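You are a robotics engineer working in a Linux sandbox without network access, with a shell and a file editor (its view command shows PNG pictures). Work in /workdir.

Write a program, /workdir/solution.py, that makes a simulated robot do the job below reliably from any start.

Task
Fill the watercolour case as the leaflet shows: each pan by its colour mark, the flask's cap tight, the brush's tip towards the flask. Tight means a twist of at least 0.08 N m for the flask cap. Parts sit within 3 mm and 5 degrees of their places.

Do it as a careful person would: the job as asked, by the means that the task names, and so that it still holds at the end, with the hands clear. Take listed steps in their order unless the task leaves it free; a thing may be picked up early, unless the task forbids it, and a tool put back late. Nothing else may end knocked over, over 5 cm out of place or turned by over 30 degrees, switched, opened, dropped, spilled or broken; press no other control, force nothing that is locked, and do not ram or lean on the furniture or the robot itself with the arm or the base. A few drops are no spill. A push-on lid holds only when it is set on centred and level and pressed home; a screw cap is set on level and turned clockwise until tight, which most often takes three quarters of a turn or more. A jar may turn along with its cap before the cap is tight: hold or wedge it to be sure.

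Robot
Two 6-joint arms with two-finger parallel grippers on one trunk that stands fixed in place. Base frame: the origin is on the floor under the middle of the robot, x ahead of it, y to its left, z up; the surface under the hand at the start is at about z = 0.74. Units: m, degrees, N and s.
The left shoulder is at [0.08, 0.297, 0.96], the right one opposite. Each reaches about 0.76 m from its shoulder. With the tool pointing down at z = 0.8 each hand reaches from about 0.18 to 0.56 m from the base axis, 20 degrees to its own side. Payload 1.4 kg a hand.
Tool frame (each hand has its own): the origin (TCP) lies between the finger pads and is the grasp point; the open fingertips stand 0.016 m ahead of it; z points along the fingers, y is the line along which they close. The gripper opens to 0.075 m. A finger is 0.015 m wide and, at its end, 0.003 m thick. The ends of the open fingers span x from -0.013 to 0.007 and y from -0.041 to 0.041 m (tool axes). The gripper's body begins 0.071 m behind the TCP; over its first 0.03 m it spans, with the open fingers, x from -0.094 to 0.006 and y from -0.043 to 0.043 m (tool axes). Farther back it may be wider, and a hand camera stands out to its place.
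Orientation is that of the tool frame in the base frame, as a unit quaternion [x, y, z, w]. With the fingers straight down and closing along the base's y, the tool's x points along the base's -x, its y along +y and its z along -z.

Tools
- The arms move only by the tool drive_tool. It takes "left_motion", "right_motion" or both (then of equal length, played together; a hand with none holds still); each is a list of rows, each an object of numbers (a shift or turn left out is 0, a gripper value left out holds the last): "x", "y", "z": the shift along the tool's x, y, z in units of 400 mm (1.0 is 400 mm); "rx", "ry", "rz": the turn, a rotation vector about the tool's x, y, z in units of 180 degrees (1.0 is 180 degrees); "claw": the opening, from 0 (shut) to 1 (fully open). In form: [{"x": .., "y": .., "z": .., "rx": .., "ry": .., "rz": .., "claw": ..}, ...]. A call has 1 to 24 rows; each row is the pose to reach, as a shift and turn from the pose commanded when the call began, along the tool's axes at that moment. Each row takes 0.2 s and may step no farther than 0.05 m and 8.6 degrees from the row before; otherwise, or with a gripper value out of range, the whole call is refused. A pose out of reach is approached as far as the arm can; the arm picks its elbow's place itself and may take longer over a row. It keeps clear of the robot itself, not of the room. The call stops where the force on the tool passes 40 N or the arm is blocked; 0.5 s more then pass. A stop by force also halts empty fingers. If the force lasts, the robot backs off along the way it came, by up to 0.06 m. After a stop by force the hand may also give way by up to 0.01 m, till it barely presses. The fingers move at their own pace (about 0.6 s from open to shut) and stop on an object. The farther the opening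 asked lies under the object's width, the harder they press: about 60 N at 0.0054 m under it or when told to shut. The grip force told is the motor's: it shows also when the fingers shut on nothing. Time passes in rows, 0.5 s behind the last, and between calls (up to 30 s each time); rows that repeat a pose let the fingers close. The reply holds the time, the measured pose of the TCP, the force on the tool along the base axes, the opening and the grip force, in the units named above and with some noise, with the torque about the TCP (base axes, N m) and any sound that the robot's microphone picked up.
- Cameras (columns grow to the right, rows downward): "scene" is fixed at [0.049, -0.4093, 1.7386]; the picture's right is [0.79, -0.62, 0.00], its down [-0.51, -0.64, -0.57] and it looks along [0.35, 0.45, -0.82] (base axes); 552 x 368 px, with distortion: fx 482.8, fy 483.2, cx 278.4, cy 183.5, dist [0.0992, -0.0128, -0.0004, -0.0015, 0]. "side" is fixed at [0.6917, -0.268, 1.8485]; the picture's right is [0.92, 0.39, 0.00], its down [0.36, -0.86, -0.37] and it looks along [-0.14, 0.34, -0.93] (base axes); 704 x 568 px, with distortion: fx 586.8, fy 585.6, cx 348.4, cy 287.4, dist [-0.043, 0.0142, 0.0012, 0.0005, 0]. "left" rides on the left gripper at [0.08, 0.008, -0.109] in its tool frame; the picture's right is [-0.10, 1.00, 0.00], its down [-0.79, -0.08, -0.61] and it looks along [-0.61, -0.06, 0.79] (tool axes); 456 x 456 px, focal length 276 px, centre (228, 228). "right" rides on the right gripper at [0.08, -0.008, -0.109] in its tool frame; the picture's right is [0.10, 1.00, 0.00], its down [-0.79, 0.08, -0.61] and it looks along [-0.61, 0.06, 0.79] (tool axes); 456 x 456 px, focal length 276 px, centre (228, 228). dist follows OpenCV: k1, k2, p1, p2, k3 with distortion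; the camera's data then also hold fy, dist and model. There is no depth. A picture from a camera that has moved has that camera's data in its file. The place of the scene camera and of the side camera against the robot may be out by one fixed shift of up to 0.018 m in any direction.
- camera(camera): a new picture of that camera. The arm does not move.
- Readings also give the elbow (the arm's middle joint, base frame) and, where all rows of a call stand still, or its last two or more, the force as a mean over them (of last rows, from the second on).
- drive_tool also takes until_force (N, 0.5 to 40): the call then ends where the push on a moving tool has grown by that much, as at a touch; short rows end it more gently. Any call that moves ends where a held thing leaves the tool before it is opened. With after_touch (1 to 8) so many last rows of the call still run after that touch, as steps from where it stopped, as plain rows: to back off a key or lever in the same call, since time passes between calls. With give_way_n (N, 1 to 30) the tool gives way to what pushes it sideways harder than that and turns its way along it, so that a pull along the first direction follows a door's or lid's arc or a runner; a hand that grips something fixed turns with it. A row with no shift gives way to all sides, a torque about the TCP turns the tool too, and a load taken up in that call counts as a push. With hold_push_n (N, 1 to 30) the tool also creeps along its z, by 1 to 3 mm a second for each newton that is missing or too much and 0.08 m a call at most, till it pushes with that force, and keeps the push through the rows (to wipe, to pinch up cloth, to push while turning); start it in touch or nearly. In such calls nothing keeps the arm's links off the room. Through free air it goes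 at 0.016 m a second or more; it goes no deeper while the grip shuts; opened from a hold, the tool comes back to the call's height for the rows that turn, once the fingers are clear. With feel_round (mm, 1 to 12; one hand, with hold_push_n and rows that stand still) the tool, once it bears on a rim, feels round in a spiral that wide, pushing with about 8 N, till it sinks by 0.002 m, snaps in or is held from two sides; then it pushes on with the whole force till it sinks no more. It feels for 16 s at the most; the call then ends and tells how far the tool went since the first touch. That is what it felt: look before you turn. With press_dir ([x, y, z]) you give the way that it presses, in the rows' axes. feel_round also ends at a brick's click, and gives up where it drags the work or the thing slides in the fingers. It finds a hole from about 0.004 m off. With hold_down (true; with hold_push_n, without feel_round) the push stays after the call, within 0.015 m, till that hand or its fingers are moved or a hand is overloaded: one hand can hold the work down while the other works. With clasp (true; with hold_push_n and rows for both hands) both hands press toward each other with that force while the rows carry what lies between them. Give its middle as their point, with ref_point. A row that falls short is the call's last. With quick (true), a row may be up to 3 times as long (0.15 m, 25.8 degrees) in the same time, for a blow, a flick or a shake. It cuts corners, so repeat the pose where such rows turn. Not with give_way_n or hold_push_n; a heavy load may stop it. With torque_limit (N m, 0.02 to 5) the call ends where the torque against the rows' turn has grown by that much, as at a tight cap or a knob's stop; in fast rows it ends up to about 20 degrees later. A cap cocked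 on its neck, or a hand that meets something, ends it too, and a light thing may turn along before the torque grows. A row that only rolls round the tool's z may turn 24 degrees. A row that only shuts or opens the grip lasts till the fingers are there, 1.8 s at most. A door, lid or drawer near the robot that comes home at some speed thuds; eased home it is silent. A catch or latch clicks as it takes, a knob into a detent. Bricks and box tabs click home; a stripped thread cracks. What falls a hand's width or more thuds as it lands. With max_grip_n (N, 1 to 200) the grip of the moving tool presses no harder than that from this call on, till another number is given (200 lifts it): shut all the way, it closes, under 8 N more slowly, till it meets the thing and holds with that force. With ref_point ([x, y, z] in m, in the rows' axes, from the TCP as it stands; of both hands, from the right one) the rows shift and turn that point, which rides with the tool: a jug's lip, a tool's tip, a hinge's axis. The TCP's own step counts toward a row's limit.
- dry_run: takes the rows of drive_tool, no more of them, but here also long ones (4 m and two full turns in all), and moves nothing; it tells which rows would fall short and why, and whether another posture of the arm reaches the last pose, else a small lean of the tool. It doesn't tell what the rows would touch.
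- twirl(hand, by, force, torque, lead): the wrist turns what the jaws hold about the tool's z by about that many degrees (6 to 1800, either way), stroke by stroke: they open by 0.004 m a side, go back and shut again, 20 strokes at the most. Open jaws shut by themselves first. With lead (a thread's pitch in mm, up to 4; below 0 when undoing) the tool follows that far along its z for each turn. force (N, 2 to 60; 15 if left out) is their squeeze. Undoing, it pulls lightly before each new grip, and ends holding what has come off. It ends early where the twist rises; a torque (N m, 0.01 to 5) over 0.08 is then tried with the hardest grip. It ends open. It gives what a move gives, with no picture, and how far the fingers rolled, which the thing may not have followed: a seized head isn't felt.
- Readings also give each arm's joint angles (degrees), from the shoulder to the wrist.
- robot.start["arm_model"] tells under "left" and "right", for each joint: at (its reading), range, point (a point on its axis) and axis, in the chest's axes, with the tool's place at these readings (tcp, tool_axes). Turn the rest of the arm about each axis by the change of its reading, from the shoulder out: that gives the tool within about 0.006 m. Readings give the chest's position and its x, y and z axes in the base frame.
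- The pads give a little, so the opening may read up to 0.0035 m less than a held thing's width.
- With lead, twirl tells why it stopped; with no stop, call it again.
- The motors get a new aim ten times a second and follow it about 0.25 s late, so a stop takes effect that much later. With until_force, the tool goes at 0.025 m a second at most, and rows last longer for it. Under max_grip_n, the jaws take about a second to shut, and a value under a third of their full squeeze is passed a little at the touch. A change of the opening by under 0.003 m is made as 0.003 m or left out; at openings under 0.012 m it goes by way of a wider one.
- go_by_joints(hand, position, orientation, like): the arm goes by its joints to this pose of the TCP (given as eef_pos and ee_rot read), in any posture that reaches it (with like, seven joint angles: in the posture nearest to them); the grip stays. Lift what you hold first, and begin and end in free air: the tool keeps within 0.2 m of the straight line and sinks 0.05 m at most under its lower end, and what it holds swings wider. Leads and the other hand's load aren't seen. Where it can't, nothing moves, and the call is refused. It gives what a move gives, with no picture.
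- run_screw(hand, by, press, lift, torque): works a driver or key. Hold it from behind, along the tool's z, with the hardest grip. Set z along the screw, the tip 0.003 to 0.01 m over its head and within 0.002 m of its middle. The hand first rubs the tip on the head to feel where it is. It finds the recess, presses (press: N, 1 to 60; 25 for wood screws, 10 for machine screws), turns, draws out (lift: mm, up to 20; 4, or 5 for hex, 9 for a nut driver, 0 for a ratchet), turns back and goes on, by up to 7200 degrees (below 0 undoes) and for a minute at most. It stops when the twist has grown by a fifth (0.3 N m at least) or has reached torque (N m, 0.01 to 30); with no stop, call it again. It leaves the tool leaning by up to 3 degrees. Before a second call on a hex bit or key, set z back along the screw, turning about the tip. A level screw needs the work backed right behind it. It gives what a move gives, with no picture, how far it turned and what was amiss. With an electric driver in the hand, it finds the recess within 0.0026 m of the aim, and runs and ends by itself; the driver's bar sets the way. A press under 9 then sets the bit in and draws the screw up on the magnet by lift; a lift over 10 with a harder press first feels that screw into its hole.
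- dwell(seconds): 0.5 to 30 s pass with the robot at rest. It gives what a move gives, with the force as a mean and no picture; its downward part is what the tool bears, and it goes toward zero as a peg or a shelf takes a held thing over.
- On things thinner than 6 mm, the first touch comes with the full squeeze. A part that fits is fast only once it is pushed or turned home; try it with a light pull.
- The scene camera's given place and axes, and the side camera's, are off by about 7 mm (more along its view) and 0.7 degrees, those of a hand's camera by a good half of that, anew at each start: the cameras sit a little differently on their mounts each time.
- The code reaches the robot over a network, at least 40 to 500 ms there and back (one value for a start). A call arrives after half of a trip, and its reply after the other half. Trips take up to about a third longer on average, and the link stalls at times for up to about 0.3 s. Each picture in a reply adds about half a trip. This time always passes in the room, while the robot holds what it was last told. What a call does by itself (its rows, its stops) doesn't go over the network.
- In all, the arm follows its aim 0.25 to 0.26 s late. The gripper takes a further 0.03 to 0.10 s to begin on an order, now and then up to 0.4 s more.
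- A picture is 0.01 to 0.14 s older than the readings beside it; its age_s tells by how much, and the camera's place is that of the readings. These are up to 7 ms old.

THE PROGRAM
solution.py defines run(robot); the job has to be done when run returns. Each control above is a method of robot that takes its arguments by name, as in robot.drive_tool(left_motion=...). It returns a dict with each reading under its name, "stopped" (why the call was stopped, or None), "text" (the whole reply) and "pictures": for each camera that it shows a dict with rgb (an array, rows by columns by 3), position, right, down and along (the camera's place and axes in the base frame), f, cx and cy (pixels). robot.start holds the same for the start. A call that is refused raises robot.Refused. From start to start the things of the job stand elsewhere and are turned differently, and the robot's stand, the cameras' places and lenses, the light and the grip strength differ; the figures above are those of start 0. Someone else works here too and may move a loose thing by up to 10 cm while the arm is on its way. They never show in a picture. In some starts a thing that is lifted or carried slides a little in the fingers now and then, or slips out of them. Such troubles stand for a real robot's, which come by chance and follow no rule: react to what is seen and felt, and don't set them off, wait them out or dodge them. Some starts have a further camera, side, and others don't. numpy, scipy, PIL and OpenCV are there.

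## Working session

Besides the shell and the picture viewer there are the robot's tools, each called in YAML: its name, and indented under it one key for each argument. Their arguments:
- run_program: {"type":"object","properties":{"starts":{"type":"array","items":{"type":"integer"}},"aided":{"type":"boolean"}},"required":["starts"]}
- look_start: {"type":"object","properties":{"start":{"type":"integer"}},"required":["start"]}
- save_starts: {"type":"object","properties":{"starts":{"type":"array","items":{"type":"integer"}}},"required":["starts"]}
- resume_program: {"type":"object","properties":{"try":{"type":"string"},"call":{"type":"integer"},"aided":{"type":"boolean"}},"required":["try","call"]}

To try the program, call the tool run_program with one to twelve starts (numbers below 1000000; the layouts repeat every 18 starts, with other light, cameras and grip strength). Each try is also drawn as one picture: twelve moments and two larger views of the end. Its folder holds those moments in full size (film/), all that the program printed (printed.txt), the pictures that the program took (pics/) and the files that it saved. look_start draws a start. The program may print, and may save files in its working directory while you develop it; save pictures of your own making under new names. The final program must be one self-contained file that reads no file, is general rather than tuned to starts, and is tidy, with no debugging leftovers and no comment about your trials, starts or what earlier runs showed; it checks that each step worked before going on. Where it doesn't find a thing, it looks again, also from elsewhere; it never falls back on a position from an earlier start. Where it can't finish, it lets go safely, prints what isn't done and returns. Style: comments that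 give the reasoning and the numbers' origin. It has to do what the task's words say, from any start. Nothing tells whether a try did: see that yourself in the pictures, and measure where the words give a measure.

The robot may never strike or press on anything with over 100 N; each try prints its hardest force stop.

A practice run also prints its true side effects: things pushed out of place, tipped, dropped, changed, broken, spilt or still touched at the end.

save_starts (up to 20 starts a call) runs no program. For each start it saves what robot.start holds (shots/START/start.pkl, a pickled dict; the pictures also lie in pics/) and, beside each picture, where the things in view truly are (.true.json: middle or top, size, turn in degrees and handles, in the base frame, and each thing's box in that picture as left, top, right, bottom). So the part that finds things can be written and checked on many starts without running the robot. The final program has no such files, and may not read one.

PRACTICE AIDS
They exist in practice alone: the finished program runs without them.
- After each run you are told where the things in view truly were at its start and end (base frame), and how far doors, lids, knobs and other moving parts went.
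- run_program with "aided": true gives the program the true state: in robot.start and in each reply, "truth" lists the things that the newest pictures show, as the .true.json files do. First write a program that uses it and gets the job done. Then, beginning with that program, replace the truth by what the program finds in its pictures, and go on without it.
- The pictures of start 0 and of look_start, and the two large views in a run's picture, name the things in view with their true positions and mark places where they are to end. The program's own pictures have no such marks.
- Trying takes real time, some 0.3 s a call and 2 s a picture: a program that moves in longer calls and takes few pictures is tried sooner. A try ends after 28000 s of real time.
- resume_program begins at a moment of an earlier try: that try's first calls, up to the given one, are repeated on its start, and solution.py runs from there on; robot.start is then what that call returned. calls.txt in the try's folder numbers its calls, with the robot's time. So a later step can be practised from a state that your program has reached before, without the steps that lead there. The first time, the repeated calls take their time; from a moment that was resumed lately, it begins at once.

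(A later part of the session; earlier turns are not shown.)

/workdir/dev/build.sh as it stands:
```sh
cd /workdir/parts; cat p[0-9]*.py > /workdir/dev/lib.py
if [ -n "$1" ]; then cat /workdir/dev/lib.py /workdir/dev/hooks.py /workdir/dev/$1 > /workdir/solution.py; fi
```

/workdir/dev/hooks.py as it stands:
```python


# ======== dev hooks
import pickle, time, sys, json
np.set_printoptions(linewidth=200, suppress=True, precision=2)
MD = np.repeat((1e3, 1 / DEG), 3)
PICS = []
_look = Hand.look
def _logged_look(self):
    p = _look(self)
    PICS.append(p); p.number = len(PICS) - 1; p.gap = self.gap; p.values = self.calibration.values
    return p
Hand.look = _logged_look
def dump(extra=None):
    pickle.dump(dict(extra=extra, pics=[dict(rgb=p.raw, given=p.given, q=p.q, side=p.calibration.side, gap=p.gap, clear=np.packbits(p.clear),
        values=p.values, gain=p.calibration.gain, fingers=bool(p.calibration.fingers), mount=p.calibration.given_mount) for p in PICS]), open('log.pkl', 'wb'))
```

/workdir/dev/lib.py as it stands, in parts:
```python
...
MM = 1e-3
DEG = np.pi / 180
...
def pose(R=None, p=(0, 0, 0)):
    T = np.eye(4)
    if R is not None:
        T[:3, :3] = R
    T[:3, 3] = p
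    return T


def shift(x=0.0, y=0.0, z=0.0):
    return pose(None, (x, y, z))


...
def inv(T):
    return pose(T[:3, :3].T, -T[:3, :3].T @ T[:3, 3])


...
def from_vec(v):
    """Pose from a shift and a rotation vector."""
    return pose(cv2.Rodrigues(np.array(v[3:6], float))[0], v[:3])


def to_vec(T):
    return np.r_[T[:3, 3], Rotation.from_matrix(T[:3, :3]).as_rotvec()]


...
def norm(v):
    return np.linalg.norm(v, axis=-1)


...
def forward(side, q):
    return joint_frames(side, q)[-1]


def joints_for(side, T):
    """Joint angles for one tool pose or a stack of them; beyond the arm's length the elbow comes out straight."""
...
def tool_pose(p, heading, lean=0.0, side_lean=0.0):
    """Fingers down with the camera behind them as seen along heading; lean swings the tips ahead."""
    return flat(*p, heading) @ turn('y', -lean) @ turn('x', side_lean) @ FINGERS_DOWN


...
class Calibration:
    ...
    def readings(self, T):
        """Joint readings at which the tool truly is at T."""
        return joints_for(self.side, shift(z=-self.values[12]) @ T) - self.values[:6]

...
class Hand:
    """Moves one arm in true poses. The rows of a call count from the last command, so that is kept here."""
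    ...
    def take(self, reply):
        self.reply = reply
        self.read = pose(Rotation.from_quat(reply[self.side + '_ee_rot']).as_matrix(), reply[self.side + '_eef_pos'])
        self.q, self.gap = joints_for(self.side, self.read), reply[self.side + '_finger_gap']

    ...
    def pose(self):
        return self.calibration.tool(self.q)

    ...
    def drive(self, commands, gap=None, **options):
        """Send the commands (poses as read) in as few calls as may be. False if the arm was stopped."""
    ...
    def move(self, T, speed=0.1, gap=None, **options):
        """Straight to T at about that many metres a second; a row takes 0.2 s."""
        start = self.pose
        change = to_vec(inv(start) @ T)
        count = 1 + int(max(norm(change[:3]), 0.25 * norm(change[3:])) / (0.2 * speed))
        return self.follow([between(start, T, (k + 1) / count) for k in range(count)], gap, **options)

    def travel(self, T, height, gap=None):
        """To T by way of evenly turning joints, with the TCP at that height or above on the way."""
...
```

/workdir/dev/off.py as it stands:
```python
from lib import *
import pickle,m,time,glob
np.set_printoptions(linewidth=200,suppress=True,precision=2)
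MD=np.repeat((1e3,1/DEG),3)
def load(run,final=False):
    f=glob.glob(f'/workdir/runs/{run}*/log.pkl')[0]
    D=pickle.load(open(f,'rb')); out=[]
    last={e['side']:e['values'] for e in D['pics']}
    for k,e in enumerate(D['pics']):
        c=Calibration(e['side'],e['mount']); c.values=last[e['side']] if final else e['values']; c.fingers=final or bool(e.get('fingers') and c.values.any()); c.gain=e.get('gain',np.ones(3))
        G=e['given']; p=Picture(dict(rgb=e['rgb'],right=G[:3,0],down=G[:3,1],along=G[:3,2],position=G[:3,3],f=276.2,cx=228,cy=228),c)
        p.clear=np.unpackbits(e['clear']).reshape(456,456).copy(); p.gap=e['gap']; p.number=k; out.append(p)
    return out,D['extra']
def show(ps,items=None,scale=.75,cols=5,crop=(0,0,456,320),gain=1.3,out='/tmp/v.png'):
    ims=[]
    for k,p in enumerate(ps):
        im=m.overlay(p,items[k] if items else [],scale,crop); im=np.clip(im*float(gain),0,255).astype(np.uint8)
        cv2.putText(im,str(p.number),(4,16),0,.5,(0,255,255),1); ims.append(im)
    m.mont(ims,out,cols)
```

```bash
cd /workdir/dev && cat > lay.py <<'EOF'
import json,pickle
from lib import *
def things(s):
    out={}
    for c in ('side','scene'):
        try: ts=json.load(open(f'/workdir/shots/{s}/pics/000_{c}.true.json'))['things']
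        except FileNotFoundError: continue
        for t in ts: out[(t['name'],tuple(t['centre']))]=t
    return list(out.values())
if __name__=='__main__':
    for s in range(18):
        th=things(s)
        print(s,' '.join(f"{t['name'].split()[-1]}({t['centre'][0]*1e3:.0f},{t['centre'][1]*1e3:.0f},{t['yaw']:.0f})" for t in th if t['name']!='paint pan'),'|',' '.join(f"({t['centre'][0]*1e3:.0f},{t['centre'][1]*1e3:.0f})" for t in th if t['name']=='paint pan'))
EOF
python lay.py; python -c "
import json;print(json.dumps(json.load(open('/workdir/shots/0/pics/000_side.true.json')))[:1500])"; ls ../runs/013_start20; cat ../runs/013_start20/calls.txt | head -20
```

```text
0 case(559,84,-81) insert(685,380,-135) flask(551,-118,71) brush(641,-135,-53) cap(622,-259,102) | (430,-175) (343,266) (479,376) (485,-216) (380,209) (415,-31) (399,-229) (449,323)
1 case(503,-53,-90) insert(536,179,88) flask(476,-241,-91) brush(614,-290,-73) cap(543,-251,139) | (381,-251) (336,85) (434,413) (368,-392) (377,28) (359,-128) (269,-209) (423,279)
2 case(708,-102,19) insert(726,266,-176) flask(656,-284,94) brush(770,-344,-116) cap(546,-422,16) | (434,-282) (389,-7) (562,121) (504,-489) (434,-117) (514,-215) (564,-294) (457,125)
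3 case(524,94,-94) insert(745,333,168) flask(455,-78,100) brush(611,-180,-89) cap(481,-216,-125) rest(611,-171,-89) | (376,-32) (354,263) (442,402) (272,-194) (288,124) (450,-159) (339,-136) (288,206)
4 case(594,-59,-8) insert(675,167,8) flask(480,-292,-72) brush(723,-348,-71) cap(577,-371,7) | (288,-217) (341,13) (528,388) (478,-415) (460,119) (577,-235) (413,-275) (549,107)
5 case(490,-80,-90) insert(588,141,169) flask(599,-305,-74) brush(671,-235,-79) cap(511,-353,-21) | (346,-254) (323,123) (407,224) (395,-422) (461,165) (541,-244) (476,-263) (335,264)
6 case(642,50,161) insert(637,350,110) flask(489,-109,150) brush(633,-239,-73) cap(421,-176,-55) rest(631,-231,-73) | (346,-111) (352,223) (462,476) (521,-241) (443,164) (433,37) (324,-192) (342,298)
7 case(605,9,163) insert(679,322,92) flask(541,-161,57) brush(659,-245,-92) cap(451,-150,-125) | (354,-92) (420,178) (332,251) (421,-246) (490,176) (427,-90) (360,-225) (454,282)
8 case(471,-151,-86) insert(691,159,-179) flask(517,-325,-145) brush(590,-364,-90) cap(440,-477,-30) rest(590,-356,-90) | (462,-419) (289,2) (300,88) (446,-574) (388,36) (281,-341) (328,-428) (502,111)
9 case(600,14,-19) insert(591,251,-12) flask(550,-147,170) brush(663,-202,-119) cap(538,-225,153) | (391,-184) (345,266) (463,420) (296,-289) (404,281) (382,40) (414,-245) (348,358)
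10 case(533,-101,-19) insert(599,159,-108) flask(519,-294,-100) brush(595,-346,-113) cap(492,-398,-79) rest(598,-339,-113) | (344,-226) (459,122) (323,244) (382,-287) (404,92) (441,-281) (417,-349) (245,94)
11 case(601,-21,147) insert(626,294,-105) flask(569,-264,34) brush(668,-310,-126) cap(543,-334,8) | (506,-268) (411,108) (482,320) (499,-389) (490,167) (628,-213) (331,-203) (333,141)
12 case(528,24,6) insert(592,222,0) flask(493,-115,-83) brush(615,-193,-63) cap(562,-307,-80) | (541,-201) (484,366) (330,382) (441,-316) (432,153) (362,-142) (412,-207) (363,297)
13 case(590,-98,178) insert(639,163,-85) flask(597,-280,146) brush(699,-281,-75) cap(441,-260,115) rest(697,-273,-75) | (275,-239) (529,45) (301,192) (314,-335) (349,-28) (537,-310) (429,-339) (479,249)
14 case(562,71,-89) insert(568,425,-153) flask(514,-112,125) brush(626,-192,-111) cap(393,-139,-54) rest(629,-184,-111) | (447,-172) (312,170) (397,340) (582,-370) (274,104) (373,-33) (448,-333) (521,255)
15 case(546,76,-171) insert(602,377,-89) flask(475,-87,-93) brush(611,-117,-122) cap(429,-261,-82) | (323,-195) (308,122) (316,313) (548,-364) (254,64) (333,-49) (362,-141) (463,285)
16 case(612,-115,-1) insert(631,133,7) flask(496,-269,-83) brush(669,-310,-80) cap(476,-412,-170) | (413,-339) (285,50) (405,217) (419,-481) (449,124) (401,-166) (368,-434) (500,184)
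17 case(501,108,-99) insert(686,134,86) flask(528,-84,173) brush(688,-116,-112) cap(479,-84,-92) | (356,-159) (273,257) (528,356) (303,-230) (313,93) (498,-164) (568,-252) (446,413)
{"time_s": 0.0, "things": [{"name": "watercolour case", "centre": [0.559, 0.084, 0.752], "size": [0.25, 0.17, 0.024], "yaw": -81.0, "tilt": 0, "foot_top_z": [0.74, 0.764], "box": [303, 256, 415, 393]}, {"name": "pan insert", "centre": [0.685, 0.38, 0.751], "size": [0.16, 0.108, 0.022], "yaw": -135.0, "tilt": 0, "foot_top_z": [0.74, 0.762], "box": [423, 191, 512, 258]}, {"name": "paint pan", "centre": [0.43, -0.175, 0.747], "size": [0.021, 0.032, 0.015], "yaw": -92.0, "tilt": 0, "foot_top_z": [0.74, 0.755], "box": [234, 409, 254, 428]}, {"name": "paint pan", "centre": [0.343, 0.266, 0.747], "size": [0.021, 0.032, 0.015], "yaw": -132.0, "tilt": 0, "foot_top_z": [0.74, 0.755], "box": [292, 202, 308, 220]}, {"name": "paint pan", "centre": [0.479, 0.376, 0.747], "size": [0.021, 0.032, 0.015], "yaw": 111.0, "tilt": 0, "foot_top_z": [0.74, 0.755], "box": [370, 185, 385, 197]}, {"name": "paint pan", "centre": [0.485, -0.216, 0.747], "size": [0.021, 0.032, 0.015], "yaw": 139.0, "tilt": 0, "foot_top_z": [0.74, 0.755], "box": [250, 442, 271, 461]}, {"name": "paint pan", "centre": [0.38, 0.209, 0.747], "size": [0.021, 0.032, 0.015], "yaw": 167.0, "tilt": 0, "foot_top_z": [0.74, 0.755], "box": [295, 229, 313, 248]}, {"name": "paint pan", "centre": [0.415, -0.031, 0.747], "size": [0.021, 0.032, 0.015], "yaw": 119.0, "tilt": 0, "foot_top_z": [0.74, 0.755], "box": [261, 340, 279, 354]}, {"name": "paint pan", "centre": [0.399, -0.229, 0.747], "size": [0.021, 0.032, 0.015], "yaw": 82.0, "tilt"
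calls.txt
film
film.png
log.pkl
pics
printed.txt
solution.py
1 1.2 s dwell
2 1.5 s camera
3 3.0 s dwell
4 3.4 s camera
5 7.4 s drive_tool
6 9.8 s drive_tool
7 10.2 s camera
8 12.8 s drive_tool
9 13.1 s camera
10 15.8 s drive_tool
11 16.1 s camera
12 18.3 s drive_tool
13 18.6 s camera
14 21.4 s drive_tool
15 21.8 s camera
16 24.6 s drive_tool
17 24.9 s camera
18 27.3 s drive_tool
19 27.7 s camera
20 30.9 s drive_tool
```

```bash
cd /workdir/dev && cat > x2.py <<'EOF'
def run(robot):
    rng=np.random.default_rng(0); L=[]
    h=Hand(robot,'right')
    def log(tag,goal):
        L.append((tag,joints_for('right',h.command),h.q.copy(),goal,h.reply['right_ft_force']))
    def err(T): return (to_vec(inv(T)@h.pose)*MD)
    base=tool_pose((0.38,-0.05,0.85),0.3,10*DEG)
    h.travel(base,0.85)
    def settle(T,tries=6):
        goal=h.calibration.readings(T); es=[]
        for _ in range(tries):
            miss=goal-h.q; es.append(round(float(norm(err(T)[:3])),2))
            if es[-1]<0.25: break
            cmd=joints_for('right',h.command); lag=cmd-h.q; s=np.sign(miss)
            lead=s*np.maximum(lag*s,0.6*h.LEAD)
            cmd=np.where(abs(miss)>np.array([.02,.02,.03,.04,.05,.15])*DEG,goal+lead,cmd)
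            h.drive([forward('right',cmd)]*2); log('settle',goal)
        return es
    for k in range(8):
        T=shift(*rng.normal(0,3*MM,3))@base@from_vec(np.r_[0,0,0,rng.normal(0,1*DEG,3)])
        h.move(T,0.03); log('move',h.calibration.readings(T)); print('settle',settle(T),err(T))
    for k in range(6):
        T=shift(*rng.normal(0,3*MM,3))@base@from_vec(np.r_[0,0,0,rng.normal(0,1*DEG,3)])
        goal=h.calibration.readings(T)
        amp=np.linspace(1.8,0.5,10)
        h.drive([forward('right',goal+h.LEAD*a*(-1)**i) for i,a in enumerate(amp) for _ in range(2)][:-1]+[forward('right',goal)]); log('dither',goal)
        print('dither',err(T),(h.q-goal)/DEG)
    for k in range(4):
        h.move(base,0.03); settle(base)
        T=shift(z=-10*MM)@base
        h.move(T,0.02); log('down',h.calibration.readings(T)); print('down',(h.pose[:3,3]-T[:3,3])*1e3,(h.q-h.calibration.readings(T))/DEG)
    for dz in (0.0,0.01,0.03):
        T=shift(z=dz)@h.read
        try:
            r=robot.go_by_joints(hand='right',position=list(map(float,T[:3,3])),orientation=list(map(float,Rotation.from_matrix(T[:3,:3]).as_quat())))
            h.take(r); h.command=T; print('gbj',dz,r['t'],r['stopped'],(h.q-joints_for('right',T))/DEG)
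        except robot.Refused as e: print('refused',e)
        for s in (1,-1):
            g=joints_for('right',base)+s*3*DEG
            h.drive([forward('right',g)]*2); print('   lag',(g-h.q)/DEG)
    print(h.reply['text'])
    pickle.dump(L,open('L.pkl','wb'))
EOF
sh build.sh x2.py
```

```text
(no output)
```

run_program:
  starts: [5]
  aided: true

```text
start 5: the program ran to its end; ended at 133 s after 106 calls; force stops 0; side effects: none; picture: runs/014_start5/film.png
truly, at the start (base frame, m): watercolour case middle [0.49, -0.08, 0.752], turned -90.0 degrees; pan insert middle [0.588, 0.141, 0.751], turned 169.0 degrees; paint pan middle [0.346, -0.254, 0.747], turned -88.0 degrees; paint pan middle [0.323, 0.123, 0.747], turned -91.0 degrees; paint pan middle [0.407, 0.224, 0.747], turned 170.0 degrees; paint pan middle [0.395, -0.422, 0.747], turned 31.0 degrees; paint pan middle [0.461, 0.165, 0.747], turned 120.0 degrees; paint pan middle [0.541, -0.244, 0.747], turned -90.0 degrees; paint pan middle [0.476, -0.263, 0.747], turned -66.0 degrees; paint pan middle [0.335, 0.264, 0.747], turned -139.0 degrees; water flask middle [0.599, -0.305, 0.764], turned -74.0 degrees; wash brush middle [0.671, -0.235, 0.757], turned -79.0 degrees; flask cap middle [0.511, -0.353, 0.747], turned -21.0 degrees
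truly, at the end (base frame, m): watercolour case middle [0.49, -0.08, 0.752], turned -90.0 degrees; pan insert middle [0.588, 0.141, 0.751], turned 169.0 degrees; paint pan middle [0.346, -0.254, 0.747], turned -88.0 degrees; paint pan middle [0.323, 0.123, 0.747], turned -91.0 degrees; paint pan middle [0.407, 0.224, 0.747], turned 170.0 degrees; paint pan middle [0.395, -0.422, 0.747], turned 31.0 degrees; paint pan middle [0.461, 0.165, 0.747], turned 120.0 degrees; paint pan middle [0.541, -0.244, 0.747], turned -90.0 degrees; paint pan middle [0.476, -0.263, 0.747], turned -66.0 degrees; paint pan middle [0.335, 0.264, 0.747], turned -139.0 degrees; water flask middle [0.599, -0.305, 0.764], turned -74.0 degrees; wash brush middle [0.671, -0.235, 0.757], turned -79.0 degrees; flask cap middle [0.511, -0.353, 0.747], turned -21.0 degrees; brush rest middle [0.669, -0.227, 0.748], turned -79.0 degrees; leaflet middle [0.872, -0.095, 0.873], turned -92.0 degrees
, 2.02, 1.47, 0.46, 1.88, 1.31] [ 1.6  -0.47  0.9   0.05  0.23 -0.06]
settle [1.6, 2.11, 1.72, 1.15, 2.16, 1.29] [-1.6   0.7  -1.26 -0.   -0.12  0.01]
settle [1.38, 0.38, 1.42, 3.43, 2.45, 3.2] [ 1.75 -1.33  1.24  0.21  0.22 -0.39]
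settle [4.78, 1.97, 1.19, 2.19, 0.56, 3.2] [ 1.65 -1.05  1.38 -0.09  0.43  0.09]
settle [1.66, 1.13, 0.39, 2.18, 1.16, 1.68] [ 1.07 -0.56  1.67  0.25  0.04 -0.19]
settle [3.69, 6.13, 3.04, 3.75, 1.42, 1.66] [-0.74 -0.35 -2.24 -0.02 -0.03 -0.16]
settle [2.19, 2.83, 1.64, 3.88, 3.7, 5.6] [-1.45  0.53 -0.59 -0.03 -0.36  0.04]
dither [ 1.38 -1.12  2.95  0.18  0.32  0.01] [-0.07  0.32  0.24 -0.19 -0.04  0.05]
dither [ 1.32  1.3   1.55  0.21  0.18 -0.04] [ 0.27  0.26  0.01 -0.   -0.18 -0.25]
dither [ 2.36  1.18  3.07  0.13  0.34 -0.18] [ 0.26  0.31  0.32 -0.25 -0.05 -0.1 ]
dither [-0.35 -0.38  0.05 -0.02 -0.15  0.31] [-0.08 -0.11  0.18 -0.22 -0.02 -0.22]
dither [-1.88  0.34 -1.1   0.02 -0.23 -0.04] [ 0.01  0.06 -0.44  0.17 -0.1   0.05]
dither [ 1.33 -0.35  0.53  0.09  0.33  0.08] [-0.01  0.1   0.03  0.22  0.03 -0.09]
down [-0.4 -0.3 -1.8] [-0.06  0.1   0.28 -0.32  0.17  0.06]
down [-0.2 -0.4 -0.6] [-0.01  0.12 -0.05  0.1  -0.04  0.02]
down [-0.1  0.3  0.1] [ 0.02  0.12 -0.22  0.22  0.06 -0.01]
down [-1.1 -0.2 -0.5] [ 0.07 -0.14  0.36 -0.19  0.01  0.05]
gbj 0.0 123.1 None [ 0.06 -0.01 -0.07  0.09 -0.01 -0.06]
   lag [ 0.25  1.07 -0.27  0.51  0.51  0.25]
   lag [-0.35 -1.28  0.51 -0.6  -0.06  0.05]
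gbj 0.01 126.4 None [ 0.01  0.32  0.6  -0.46  0.15  0.16]
   lag [ 0.65  0.68  0.52 -0.39  0.23 -0.15]
   lag [-0.1  -0.66 -0.62  0.17 -0.33 -0.53]
gbj 0.03 130.0 None [ 0.02  0.63  0.82 -0.65  0.04  0.03]
   lag [ 0.36  0.71 -0.17  0.27  0.23  0.03]
   lag [-0.04 -0.78 -0.66  0.26 -0.25 -0.58]
t: 132.8
left_eef_pos: [0.3471, 0.1846, 0.9588]
left_ee_rot: [0.001, 1.0, -0.004, -0.002]
left_ft_force: [0.5, 0.1, 0.2]
left_moment: [0.0, 0.02, -0.01]
left_finger_gap: 0.0752
left_finger_force: 0.0
left_joint angles: [19.0, 17.4, 0.0, 89.3, 73.3, 89.5, 18.9]
left_elbow: [0.1539, 0.268, 1.2119]
right_eef_pos: [0.4219, -0.0544, 0.8769]
right_ee_rot: [-0.096, 0.983, 0.024, 0.157]
right_ft_force: [-2.7, -2.0, -0.9]
right_moment: [0.04, 0.01, 0.02]
right_finger_gap: 0.0752
right_finger_force: 0.0
right_joint angles: [34.3, 32.3, 0.0, 86.2, 44.3, 96.0, 22.2]
right_elbow: [0.1931, -0.209, 1.183]
right joints allow a turn about the tool's z of: [90.0, -140.0]
chest position: [0.0002, 0.0, 0.96]
chest axes: [[1.0, 0.0, 0.0], [0.0, 1.0, 0.0], [0.0, 0.0, 1.0]]
```

```bash
cd /workdir/dev && python -c "
from off import *
L=pickle.load(open('../runs/014_start5/L.pkl','rb'))
pq=None
for tag,c,q,g,f in L[:36]:
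    if pq is not None: print(tag[:4],'dc',((c-pc)/DEG)[:5],'dq',((q-pq)/DEG)[:5],'lag',((c-q)/DEG)[:5])
    pq,pc=q,c
"; sed -n 1,14p ../runs/014_start5/calls.txt
```

```text
sett dc [-0.17 -0.03  0.88 -0.72  0.64] dq [-0.17 -0.05  0.16 -0.12  0.25] lag [-0.38 -0.7   0.42 -0.23  0.22]
sett dc [-0.    1.15  0.09  0.54 -0.  ] dq [-0.24  0.11  0.16  0.27  0.22] lag [-0.14  0.33  0.36  0.04 -0.  ]
sett dc [ 0.49 -0.84 -0.75 -0.54 -0.48] dq [ 0.2  -0.12 -0.03 -0.24 -0.25] lag [ 0.15 -0.39 -0.36 -0.26 -0.23]
sett dc [ 0.03  0.84 -0.03  0.    0.  ] dq [ 0.09  0.11 -0.08 -0.33 -0.17] lag [ 0.09  0.34 -0.31  0.07 -0.06]
sett dc [-0.27 -0.84  0.69  0.54  0.48] dq [-0.14 -0.07  0.11  0.31  0.06] lag [-0.04 -0.43  0.27  0.3   0.36]
sett dc [ 0.24 -0.   -0.66  0.    0.12] dq [ 0.03 -0.01 -0.15  0.21  0.16] lag [ 0.17 -0.42 -0.24  0.09  0.32]
move dc [-0.73  1.97 -0.58 -1.76  1.37] dq [-0.47  0.89 -0.44 -1.39  1.31] lag [-0.09  0.66 -0.39 -0.28  0.38]
sett dc [ 0.32 -1.12  0.87  0.72  0.  ] dq [ 0.16 -0.08  0.41  0.22  0.18] lag [ 0.07 -0.38  0.07  0.22  0.2 ]
sett dc [-0.24  0.84 -0.66 -0.54 -0.64] dq [-0.16 -0.05 -0.17 -0.24 -0.37] lag [-0.01  0.51 -0.42 -0.09 -0.07]
sett dc [ 0.24  0.09 -0.09  0.54  0.48] dq [ 0.09  0.08 -0.12  0.14  0.3 ] lag [ 0.14  0.51 -0.38  0.31  0.11]
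sett dc [ 0.   -0.    0.75  0.04 -0.48] dq [ 0.09  0.05  0.05  0.42 -0.25] lag [ 0.05  0.47  0.31 -0.06 -0.12]
sett dc [-0.24 -0.93  0.   -0.58  0.48] dq [-0.06 -0.15  0.37 -0.62  0.02] lag [-0.13 -0.31 -0.06 -0.02  0.34]
sett dc [ 0.    0.84 -0.66  0.54  0.1 ] dq [-0.01  0.11 -0.1   0.19  0.13] lag [-0.12  0.43 -0.63  0.32  0.3 ]
move dc [ 1.07 -3.    4.3  -1.97 -1.34] dq [ 0.69 -1.93  3.51 -1.48 -0.71] lag [ 0.25 -0.64  0.17 -0.16 -0.33]
sett dc [ 0.05  1.12 -0.88  0.72  0.64] dq [ 0.19  0.16 -0.28  0.43  0.14] lag [ 0.12  0.32 -0.43  0.13  0.17]
sett dc [-0.37 -0.84 -0.1  -0.54 -0.48] dq [-0.29  0.01 -0.36 -0.18  0.01] lag [ 0.04 -0.53 -0.18 -0.23 -0.32]
sett dc [ 0.24 -0.11  0.76  0.   -0.08] dq [ 0.24 -0.   -0.05  0.17 -0.23] lag [ 0.04 -0.63  0.64 -0.41 -0.17]
sett dc [-0.24 -0.11  0.31 -0.14  0.56] dq [-0.1  -0.11  0.74 -0.43  0.11] lag [-0.1  -0.63  0.2  -0.12  0.29]
sett dc [-0.   -0.   -0.97  0.68  0.  ] dq [-0.18 -0.08 -0.34  0.41  0.33] lag [ 0.08 -0.54 -0.42  0.16 -0.04]
sett dc [ 0.24  1.05 -0.09 -0.54 -0.48] dq [ 0.24  0.17 -0.6   0.2  -0.33] lag [ 0.08  0.34  0.08 -0.58 -0.2 ]
move dc [ 0.53  2.38 -4.38  3.52 -2.25] dq [ 0.47  1.91 -3.34  2.25 -2.21] lag [ 0.15  0.81 -0.95  0.7  -0.23]
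sett dc [-0.32  0.11 -0.4   0.25  0.64] dq [-0.14  0.08 -0.4   0.3   0.26] lag [-0.03  0.84 -0.95  0.64  0.15]
sett dc [ 0.24  0.03  0.   -0.97 -0.48] dq [ 0.14  0.04 -0.12 -0.21 -0.18] lag [ 0.07  0.83 -0.83 -0.11 -0.15]
sett dc [-0.24 -0.    1.28  0.54  0.48] dq [-0.17  0.03  0.61  0.08  0.15] lag [-0.    0.8  -0.16  0.35  0.18]
sett dc [ 0.24 -1.26 -0.66  0.08 -0.48] dq [ 0.03 -0.05 -0.25  0.24 -0.13] lag [ 0.21 -0.41 -0.57  0.2  -0.16]
sett dc [ 0.09  0.   -0.24 -0.62  0.48] dq [ 0.03 -0.03 -0.31 -0.79  0.15] lag [ 0.27 -0.37 -0.51  0.37  0.17]
sett dc [ 0.06  0.84  0.9   0.64 -0.48] dq [ 0.05  0.04  0.44  0.55 -0.19] lag [ 0.29  0.43 -0.05  0.46 -0.13]
move dc [-1.77 -1.63  1.54 -2.31  3.08] dq [-1.49 -0.09  1.3  -1.7   2.62] lag [ 0.01 -1.11  0.19 -0.15  0.33]
sett dc [ 0.32 -0.41 -0.88  0.72 -0.64] dq [ 0.1  -0.72 -0.14  0.4  -0.11] lag [ 0.23 -0.8  -0.56  0.17 -0.2 ]
sett dc [ 0.11  1.53 -0.23 -0.54  0.  ] dq [ 0.07  0.11 -0.13 -0.24 -0.02] lag [ 0.27  0.62 -0.65 -0.13 -0.18]
sett dc [ 0.04  0.2  -0.09  0.54  0.48] dq [ 0.05  0.03 -0.31  0.34  0.11] lag [ 0.26  0.78 -0.43  0.07  0.19]
sett dc [ 0.    0.17  0.98 -0.54 -0.48] dq [-0.02  0.4  -0.1   0.01 -0.05] lag [ 0.28  0.55  0.65 -0.48 -0.24]
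sett dc [ 0.   -1.2   0.32 -0.21 -0.  ] dq [ 0.05 -0.14  0.85 -0.66 -0.12] lag [ 0.23 -0.52  0.12 -0.03 -0.12]
sett dc [-0.39 -0.1  -0.98  0.75  0.48] dq [-0.21  0.02 -0.32  0.48  0.38] lag [ 0.05 -0.64 -0.55  0.23 -0.02]
move dc [ 1.13 -0.39 -0.33  1.68 -1.92] dq [ 0.82 -0.26 -0.21  1.48 -1.44] lag [ 0.36 -0.77 -0.67  0.43 -0.5 ]
1 1.1 s dwell
2 1.1 s camera
3 4.6 s drive_tool
4 5.5 s drive_tool
5 6.6 s drive_tool
6 7.6 s drive_tool
7 8.6 s drive_tool
8 9.6 s drive_tool
9 10.5 s drive_tool
10 11.5 s drive_tool
11 12.7 s drive_tool
12 13.7 s drive_tool
13 14.7 s drive_tool
14 15.7 s drive_tool
```

```bash
cd /workdir/dev && cat > x2.py <<'EOF'
def run(robot):
    rng=np.random.default_rng(0); L=[]
    h=Hand(robot,'right')
    base=tool_pose((0.38,-0.05,0.85),0.3,10*DEG)
    h.travel(base,0.85)
    def e(T): return f"{h.reply['t']:.1f} {(h.q-joints_for('right',T))/DEG} {(h.read[:3,3]-T[:3,3])*1e3}"
    for k in range(6):
        T=shift(*rng.normal(0,10*MM,3))@base@from_vec(np.r_[0,0,0,rng.normal(0,2*DEG,3)])
        h.drive([T]); print('move',e(T))
        for i in range(5):
            if k%3==0: h.take(robot.dwell(seconds=1.0))
            elif k%3==1: h.drive([T]*2)
            else: h.drive([T]*10)
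            print('   ',k%3,e(T))
EOF
sh build.sh x2.py
```

```text
(no output)
```

run_program:
  starts: [5]
  aided: true

```text
start 5: the program ran to its end; ended at 61 s after 39 calls; force stops 0; side effects: none; picture: runs/015_start5/film.png
truly, at the start (base frame, m): watercolour case middle [0.49, -0.08, 0.752], turned -90.0 degrees; pan insert middle [0.588, 0.141, 0.751], turned 169.0 degrees; paint pan middle [0.346, -0.254, 0.747], turned -88.0 degrees; paint pan middle [0.323, 0.123, 0.747], turned -91.0 degrees; paint pan middle [0.407, 0.224, 0.747], turned 170.0 degrees; paint pan middle [0.395, -0.422, 0.747], turned 31.0 degrees; paint pan middle [0.461, 0.165, 0.747], turned 120.0 degrees; paint pan middle [0.541, -0.244, 0.747], turned -90.0 degrees; paint pan middle [0.476, -0.263, 0.747], turned -66.0 degrees; paint pan middle [0.335, 0.264, 0.747], turned -139.0 degrees; water flask middle [0.599, -0.305, 0.764], turned -74.0 degrees; wash brush middle [0.671, -0.235, 0.757], turned -79.0 degrees; flask cap middle [0.511, -0.353, 0.747], turned -21.0 degrees
truly, at the end (base frame, m): watercolour case middle [0.49, -0.08, 0.752], turned -90.0 degrees; pan insert middle [0.588, 0.141, 0.751], turned 169.0 degrees; paint pan middle [0.346, -0.254, 0.747], turned -88.0 degrees; paint pan middle [0.323, 0.123, 0.747], turned -91.0 degrees; paint pan middle [0.407, 0.224, 0.747], turned 170.0 degrees; paint pan middle [0.395, -0.422, 0.747], turned 31.0 degrees; paint pan middle [0.461, 0.165, 0.747], turned 120.0 degrees; paint pan middle [0.541, -0.244, 0.747], turned -90.0 degrees; paint pan middle [0.476, -0.263, 0.747], turned -66.0 degrees; paint pan middle [0.335, 0.264, 0.747], turned -139.0 degrees; water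 flask middle [0.599, -0.305, 0.764], turned -74.0 degrees; wash brush middle [0.671, -0.235, 0.757], turned -79.0 degrees; flask cap middle [0.511, -0.353, 0.747], turned -21.0 degrees; brush rest middle [0.669, -0.227, 0.748], turned -79.0 degrees
move 5.3 [ 0.38  0.76  0.14 -0.42  0.21  0.  ] [-2.36  2.32 -5.7 ]
    0 6.9 [ 0.38  0.77  0.16 -0.44  0.21  0.  ] [-2.36  2.32 -5.8 ]
    0 8.5 [ 0.37  0.75  0.17 -0.43  0.21  0.01] [-2.36  2.22 -5.7 ]
    0 10.1 [ 0.36  0.73  0.19 -0.44  0.21  0.03] [-2.36  2.12 -5.7 ]
    0 11.7 [ 0.35  0.74  0.15 -0.41  0.21  0.03] [-2.26  2.12 -5.6 ]
    0 13.2 [ 0.35  0.74  0.15 -0.41  0.21  0.03] [-2.26  2.12 -5.6 ]
move 14.0 [ 0.38 -1.06  0.88 -0.03 -0.27 -0.57] [-3.64  0.33  3.64]
    1 15.0 [ 0.38 -1.02  0.79  0.02 -0.27 -0.57] [-3.44  0.43  3.74]
    1 16.0 [ 0.37 -1.01  0.76  0.03 -0.27 -0.56] [-3.34  0.43  3.74]
    1 17.0 [ 0.37 -1.01  0.76  0.03 -0.27 -0.56] [-3.34  0.43  3.74]
    1 18.0 [ 0.36 -0.99  0.74  0.05 -0.27 -0.55] [-3.24  0.43  3.74]
    1 19.0 [ 0.36 -0.99  0.74  0.05 -0.27 -0.55] [-3.24  0.43  3.74]
move 19.9 [ 0.12  0.62 -0.15  0.29  0.21 -0.09] [-2.25  0.09 -3.34]
    2 22.5 [ 0.11  0.5   0.02  0.25  0.21 -0.08] [-2.65 -0.31 -3.24]
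    2 25.1 [ 0.12  0.47  0.03  0.26  0.21 -0.09] [-2.75 -0.31 -3.14]
    2 27.7 [ 0.16  0.54 -0.02  0.31  0.1  -0.12] [-2.75 -0.31 -3.34]
    2 30.3 [ 0.16  0.54 -0.02  0.31  0.1  -0.12] [-2.75 -0.31 -3.34]
    2 32.9 [ 0.17  0.51 -0.01  0.32  0.1  -0.13] [-2.85 -0.31 -3.24]
move 33.6 [ 0.04 -1.2   0.66 -0.21  0.12  0.06] [-0.82  0.07  5.49]
    0 35.2 [ 0.05 -1.19  0.62 -0.18  0.12  0.05] [-0.82  0.17  5.59]
    0 36.8 [ 0.06 -1.17  0.6  -0.17  0.13  0.15] [-0.82  0.27  5.59]
    0 38.4 [ 0.06 -1.17  0.6  -0.17  0.13  0.15] [-0.82  0.27  5.59]
    0 40.0 [ 0.08 -1.17  0.6  -0.17  0.12  0.13] [-0.92  0.37  5.59]
    0 41.5 [ 0.08 -1.17  0.61 -0.19  0.12  0.13] [-0.92  0.37  5.49]
move 42.3 [ 0.24 -0.23  0.1   0.13 -0.39 -0.48] [-1.03  0.46  1.13]
    1 43.3 [ 0.24 -0.18  0.03  0.2  -0.49 -0.47] [-0.83  0.16  1.03]
    1 44.3 [ 0.24 -0.19  0.07  0.17 -0.49 -0.47] [-0.93  0.16  0.93]
    1 45.2 [ 0.23 -0.2   0.09  0.16 -0.49 -0.46] [-0.93  0.06  0.93]
    1 46.2 [ 0.23 -0.2   0.09  0.16 -0.49 -0.46] [-0.93  0.06  0.93]
    1 47.2 [ 0.23 -0.2   0.09  0.16 -0.49 -0.46] [-0.93  0.06  0.93]
move 48.0 [-0.17  0.8  -0.28  0.14  0.19  0.24] [-0.   -1.01 -4.11]
    2 50.6 [-0.1   0.64 -0.14  0.    0.23  0.3 ] [-0.3  -0.51 -3.61]
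    2 53.1 [-0.11  0.57 -0.1   0.04  0.23  0.31] [-0.4  -0.71 -3.31]
    2 55.7 [-0.1   0.55 -0.08  0.03  0.23  0.3 ] [-0.5  -0.71 -3.31]
    2 58.3 [-0.09  0.54 -0.05  0.02  0.23  0.29] [-0.6  -0.71 -3.31]
    2 60.9 [-0.09  0.53 -0.06  0.04  0.23  0.29] [-0.6  -0.71 -3.21]
```

```bash
cd /workdir && cat runs/015*/printed.txt
```

```text
move 5.3 [ 0.38  0.76  0.14 -0.42  0.21  0.  ] [-2.36  2.32 -5.7 ]
    0 6.9 [ 0.38  0.77  0.16 -0.44  0.21  0.  ] [-2.36  2.32 -5.8 ]
    0 8.5 [ 0.37  0.75  0.17 -0.43  0.21  0.01] [-2.36  2.22 -5.7 ]
    0 10.1 [ 0.36  0.73  0.19 -0.44  0.21  0.03] [-2.36  2.12 -5.7 ]
    0 11.7 [ 0.35  0.74  0.15 -0.41  0.21  0.03] [-2.26  2.12 -5.6 ]
    0 13.2 [ 0.35  0.74  0.15 -0.41  0.21  0.03] [-2.26  2.12 -5.6 ]
move 14.0 [ 0.38 -1.06  0.88 -0.03 -0.27 -0.57] [-3.64  0.33  3.64]
    1 15.0 [ 0.38 -1.02  0.79  0.02 -0.27 -0.57] [-3.44  0.43  3.74]
    1 16.0 [ 0.37 -1.01  0.76  0.03 -0.27 -0.56] [-3.34  0.43  3.74]
    1 17.0 [ 0.37 -1.01  0.76  0.03 -0.27 -0.56] [-3.34  0.43  3.74]
    1 18.0 [ 0.36 -0.99  0.74  0.05 -0.27 -0.55] [-3.24  0.43  3.74]
    1 19.0 [ 0.36 -0.99  0.74  0.05 -0.27 -0.55] [-3.24  0.43  3.74]
move 19.9 [ 0.12  0.62 -0.15  0.29  0.21 -0.09] [-2.25  0.09 -3.34]
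    2 22.5 [ 0.11  0.5   0.02  0.25  0.21 -0.08] [-2.65 -0.31 -3.24]
    2 25.1 [ 0.12  0.47  0.03  0.26  0.21 -0.09] [-2.75 -0.31 -3.14]
    2 27.7 [ 0.16  0.54 -0.02  0.31  0.1  -0.12] [-2.75 -0.31 -3.34]
    2 30.3 [ 0.16  0.54 -0.02  0.31  0.1  -0.12] [-2.75 -0.31 -3.34]
    2 32.9 [ 0.17  0.51 -0.01  0.32  0.1  -0.13] [-2.85 -0.31 -3.24]
move 33.6 [ 0.04 -1.2   0.66 -0.21  0.12  0.06] [-0.82  0.07  5.49]
    0 35.2 [ 0.05 -1.19  0.62 -0.18  0.12  0.05] [-0.82  0.17  5.59]
    0 36.8 [ 0.06 -1.17  0.6  -0.17  0.13  0.15] [-0.82  0.27  5.59]
    0 38.4 [ 0.06 -1.17  0.6  -0.17  0.13  0.15] [-0.82  0.27  5.59]
    0 40.0 [ 0.08 -1.17  0.6  -0.17  0.12  0.13] [-0.92  0.37  5.59]
    0 41.5 [ 0.08 -1.17  0.61 -0.19  0.12  0.13] [-0.92  0.37  5.49]
move 42.3 [ 0.24 -0.23  0.1   0.13 -0.39 -0.48] [-1.03  0.46  1.13]
    1 43.3 [ 0.24 -0.18  0.03  0.2  -0.49 -0.47] [-0.83  0.16  1.03]
    1 44.3 [ 0.24 -0.19  0.07  0.17 -0.49 -0.47] [-0.93  0.16  0.93]
    1 45.2 [ 0.23 -0.2   0.09  0.16 -0.49 -0.46] [-0.93  0.06  0.93]
    1 46.2 [ 0.23 -0.2   0.09  0.16 -0.49 -0.46] [-0.93  0.06  0.93]
    1 47.2 [ 0.23 -0.2   0.09  0.16 -0.49 -0.46] [-0.93  0.06  0.93]
move 48.0 [-0.17  0.8  -0.28  0.14  0.19  0.24] [-0.   -1.01 -4.11]
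    2 50.6 [-0.1   0.64 -0.14  0.    0.23  0.3 ] [-0.3  -0.51 -3.61]
    2 53.1 [-0.11  0.57 -0.1   0.04  0.23  0.31] [-0.4  -0.71 -3.31]
    2 55.7 [-0.1   0.55 -0.08  0.03  0.23  0.3 ] [-0.5  -0.71 -3.31]
    2 58.3 [-0.09  0.54 -0.05  0.02  0.23  0.29] [-0.6  -0.71 -3.31]
    2 60.9 [-0.09  0.53 -0.06  0.04  0.23  0.29] [-0.6  -0.71 -3.21]
```

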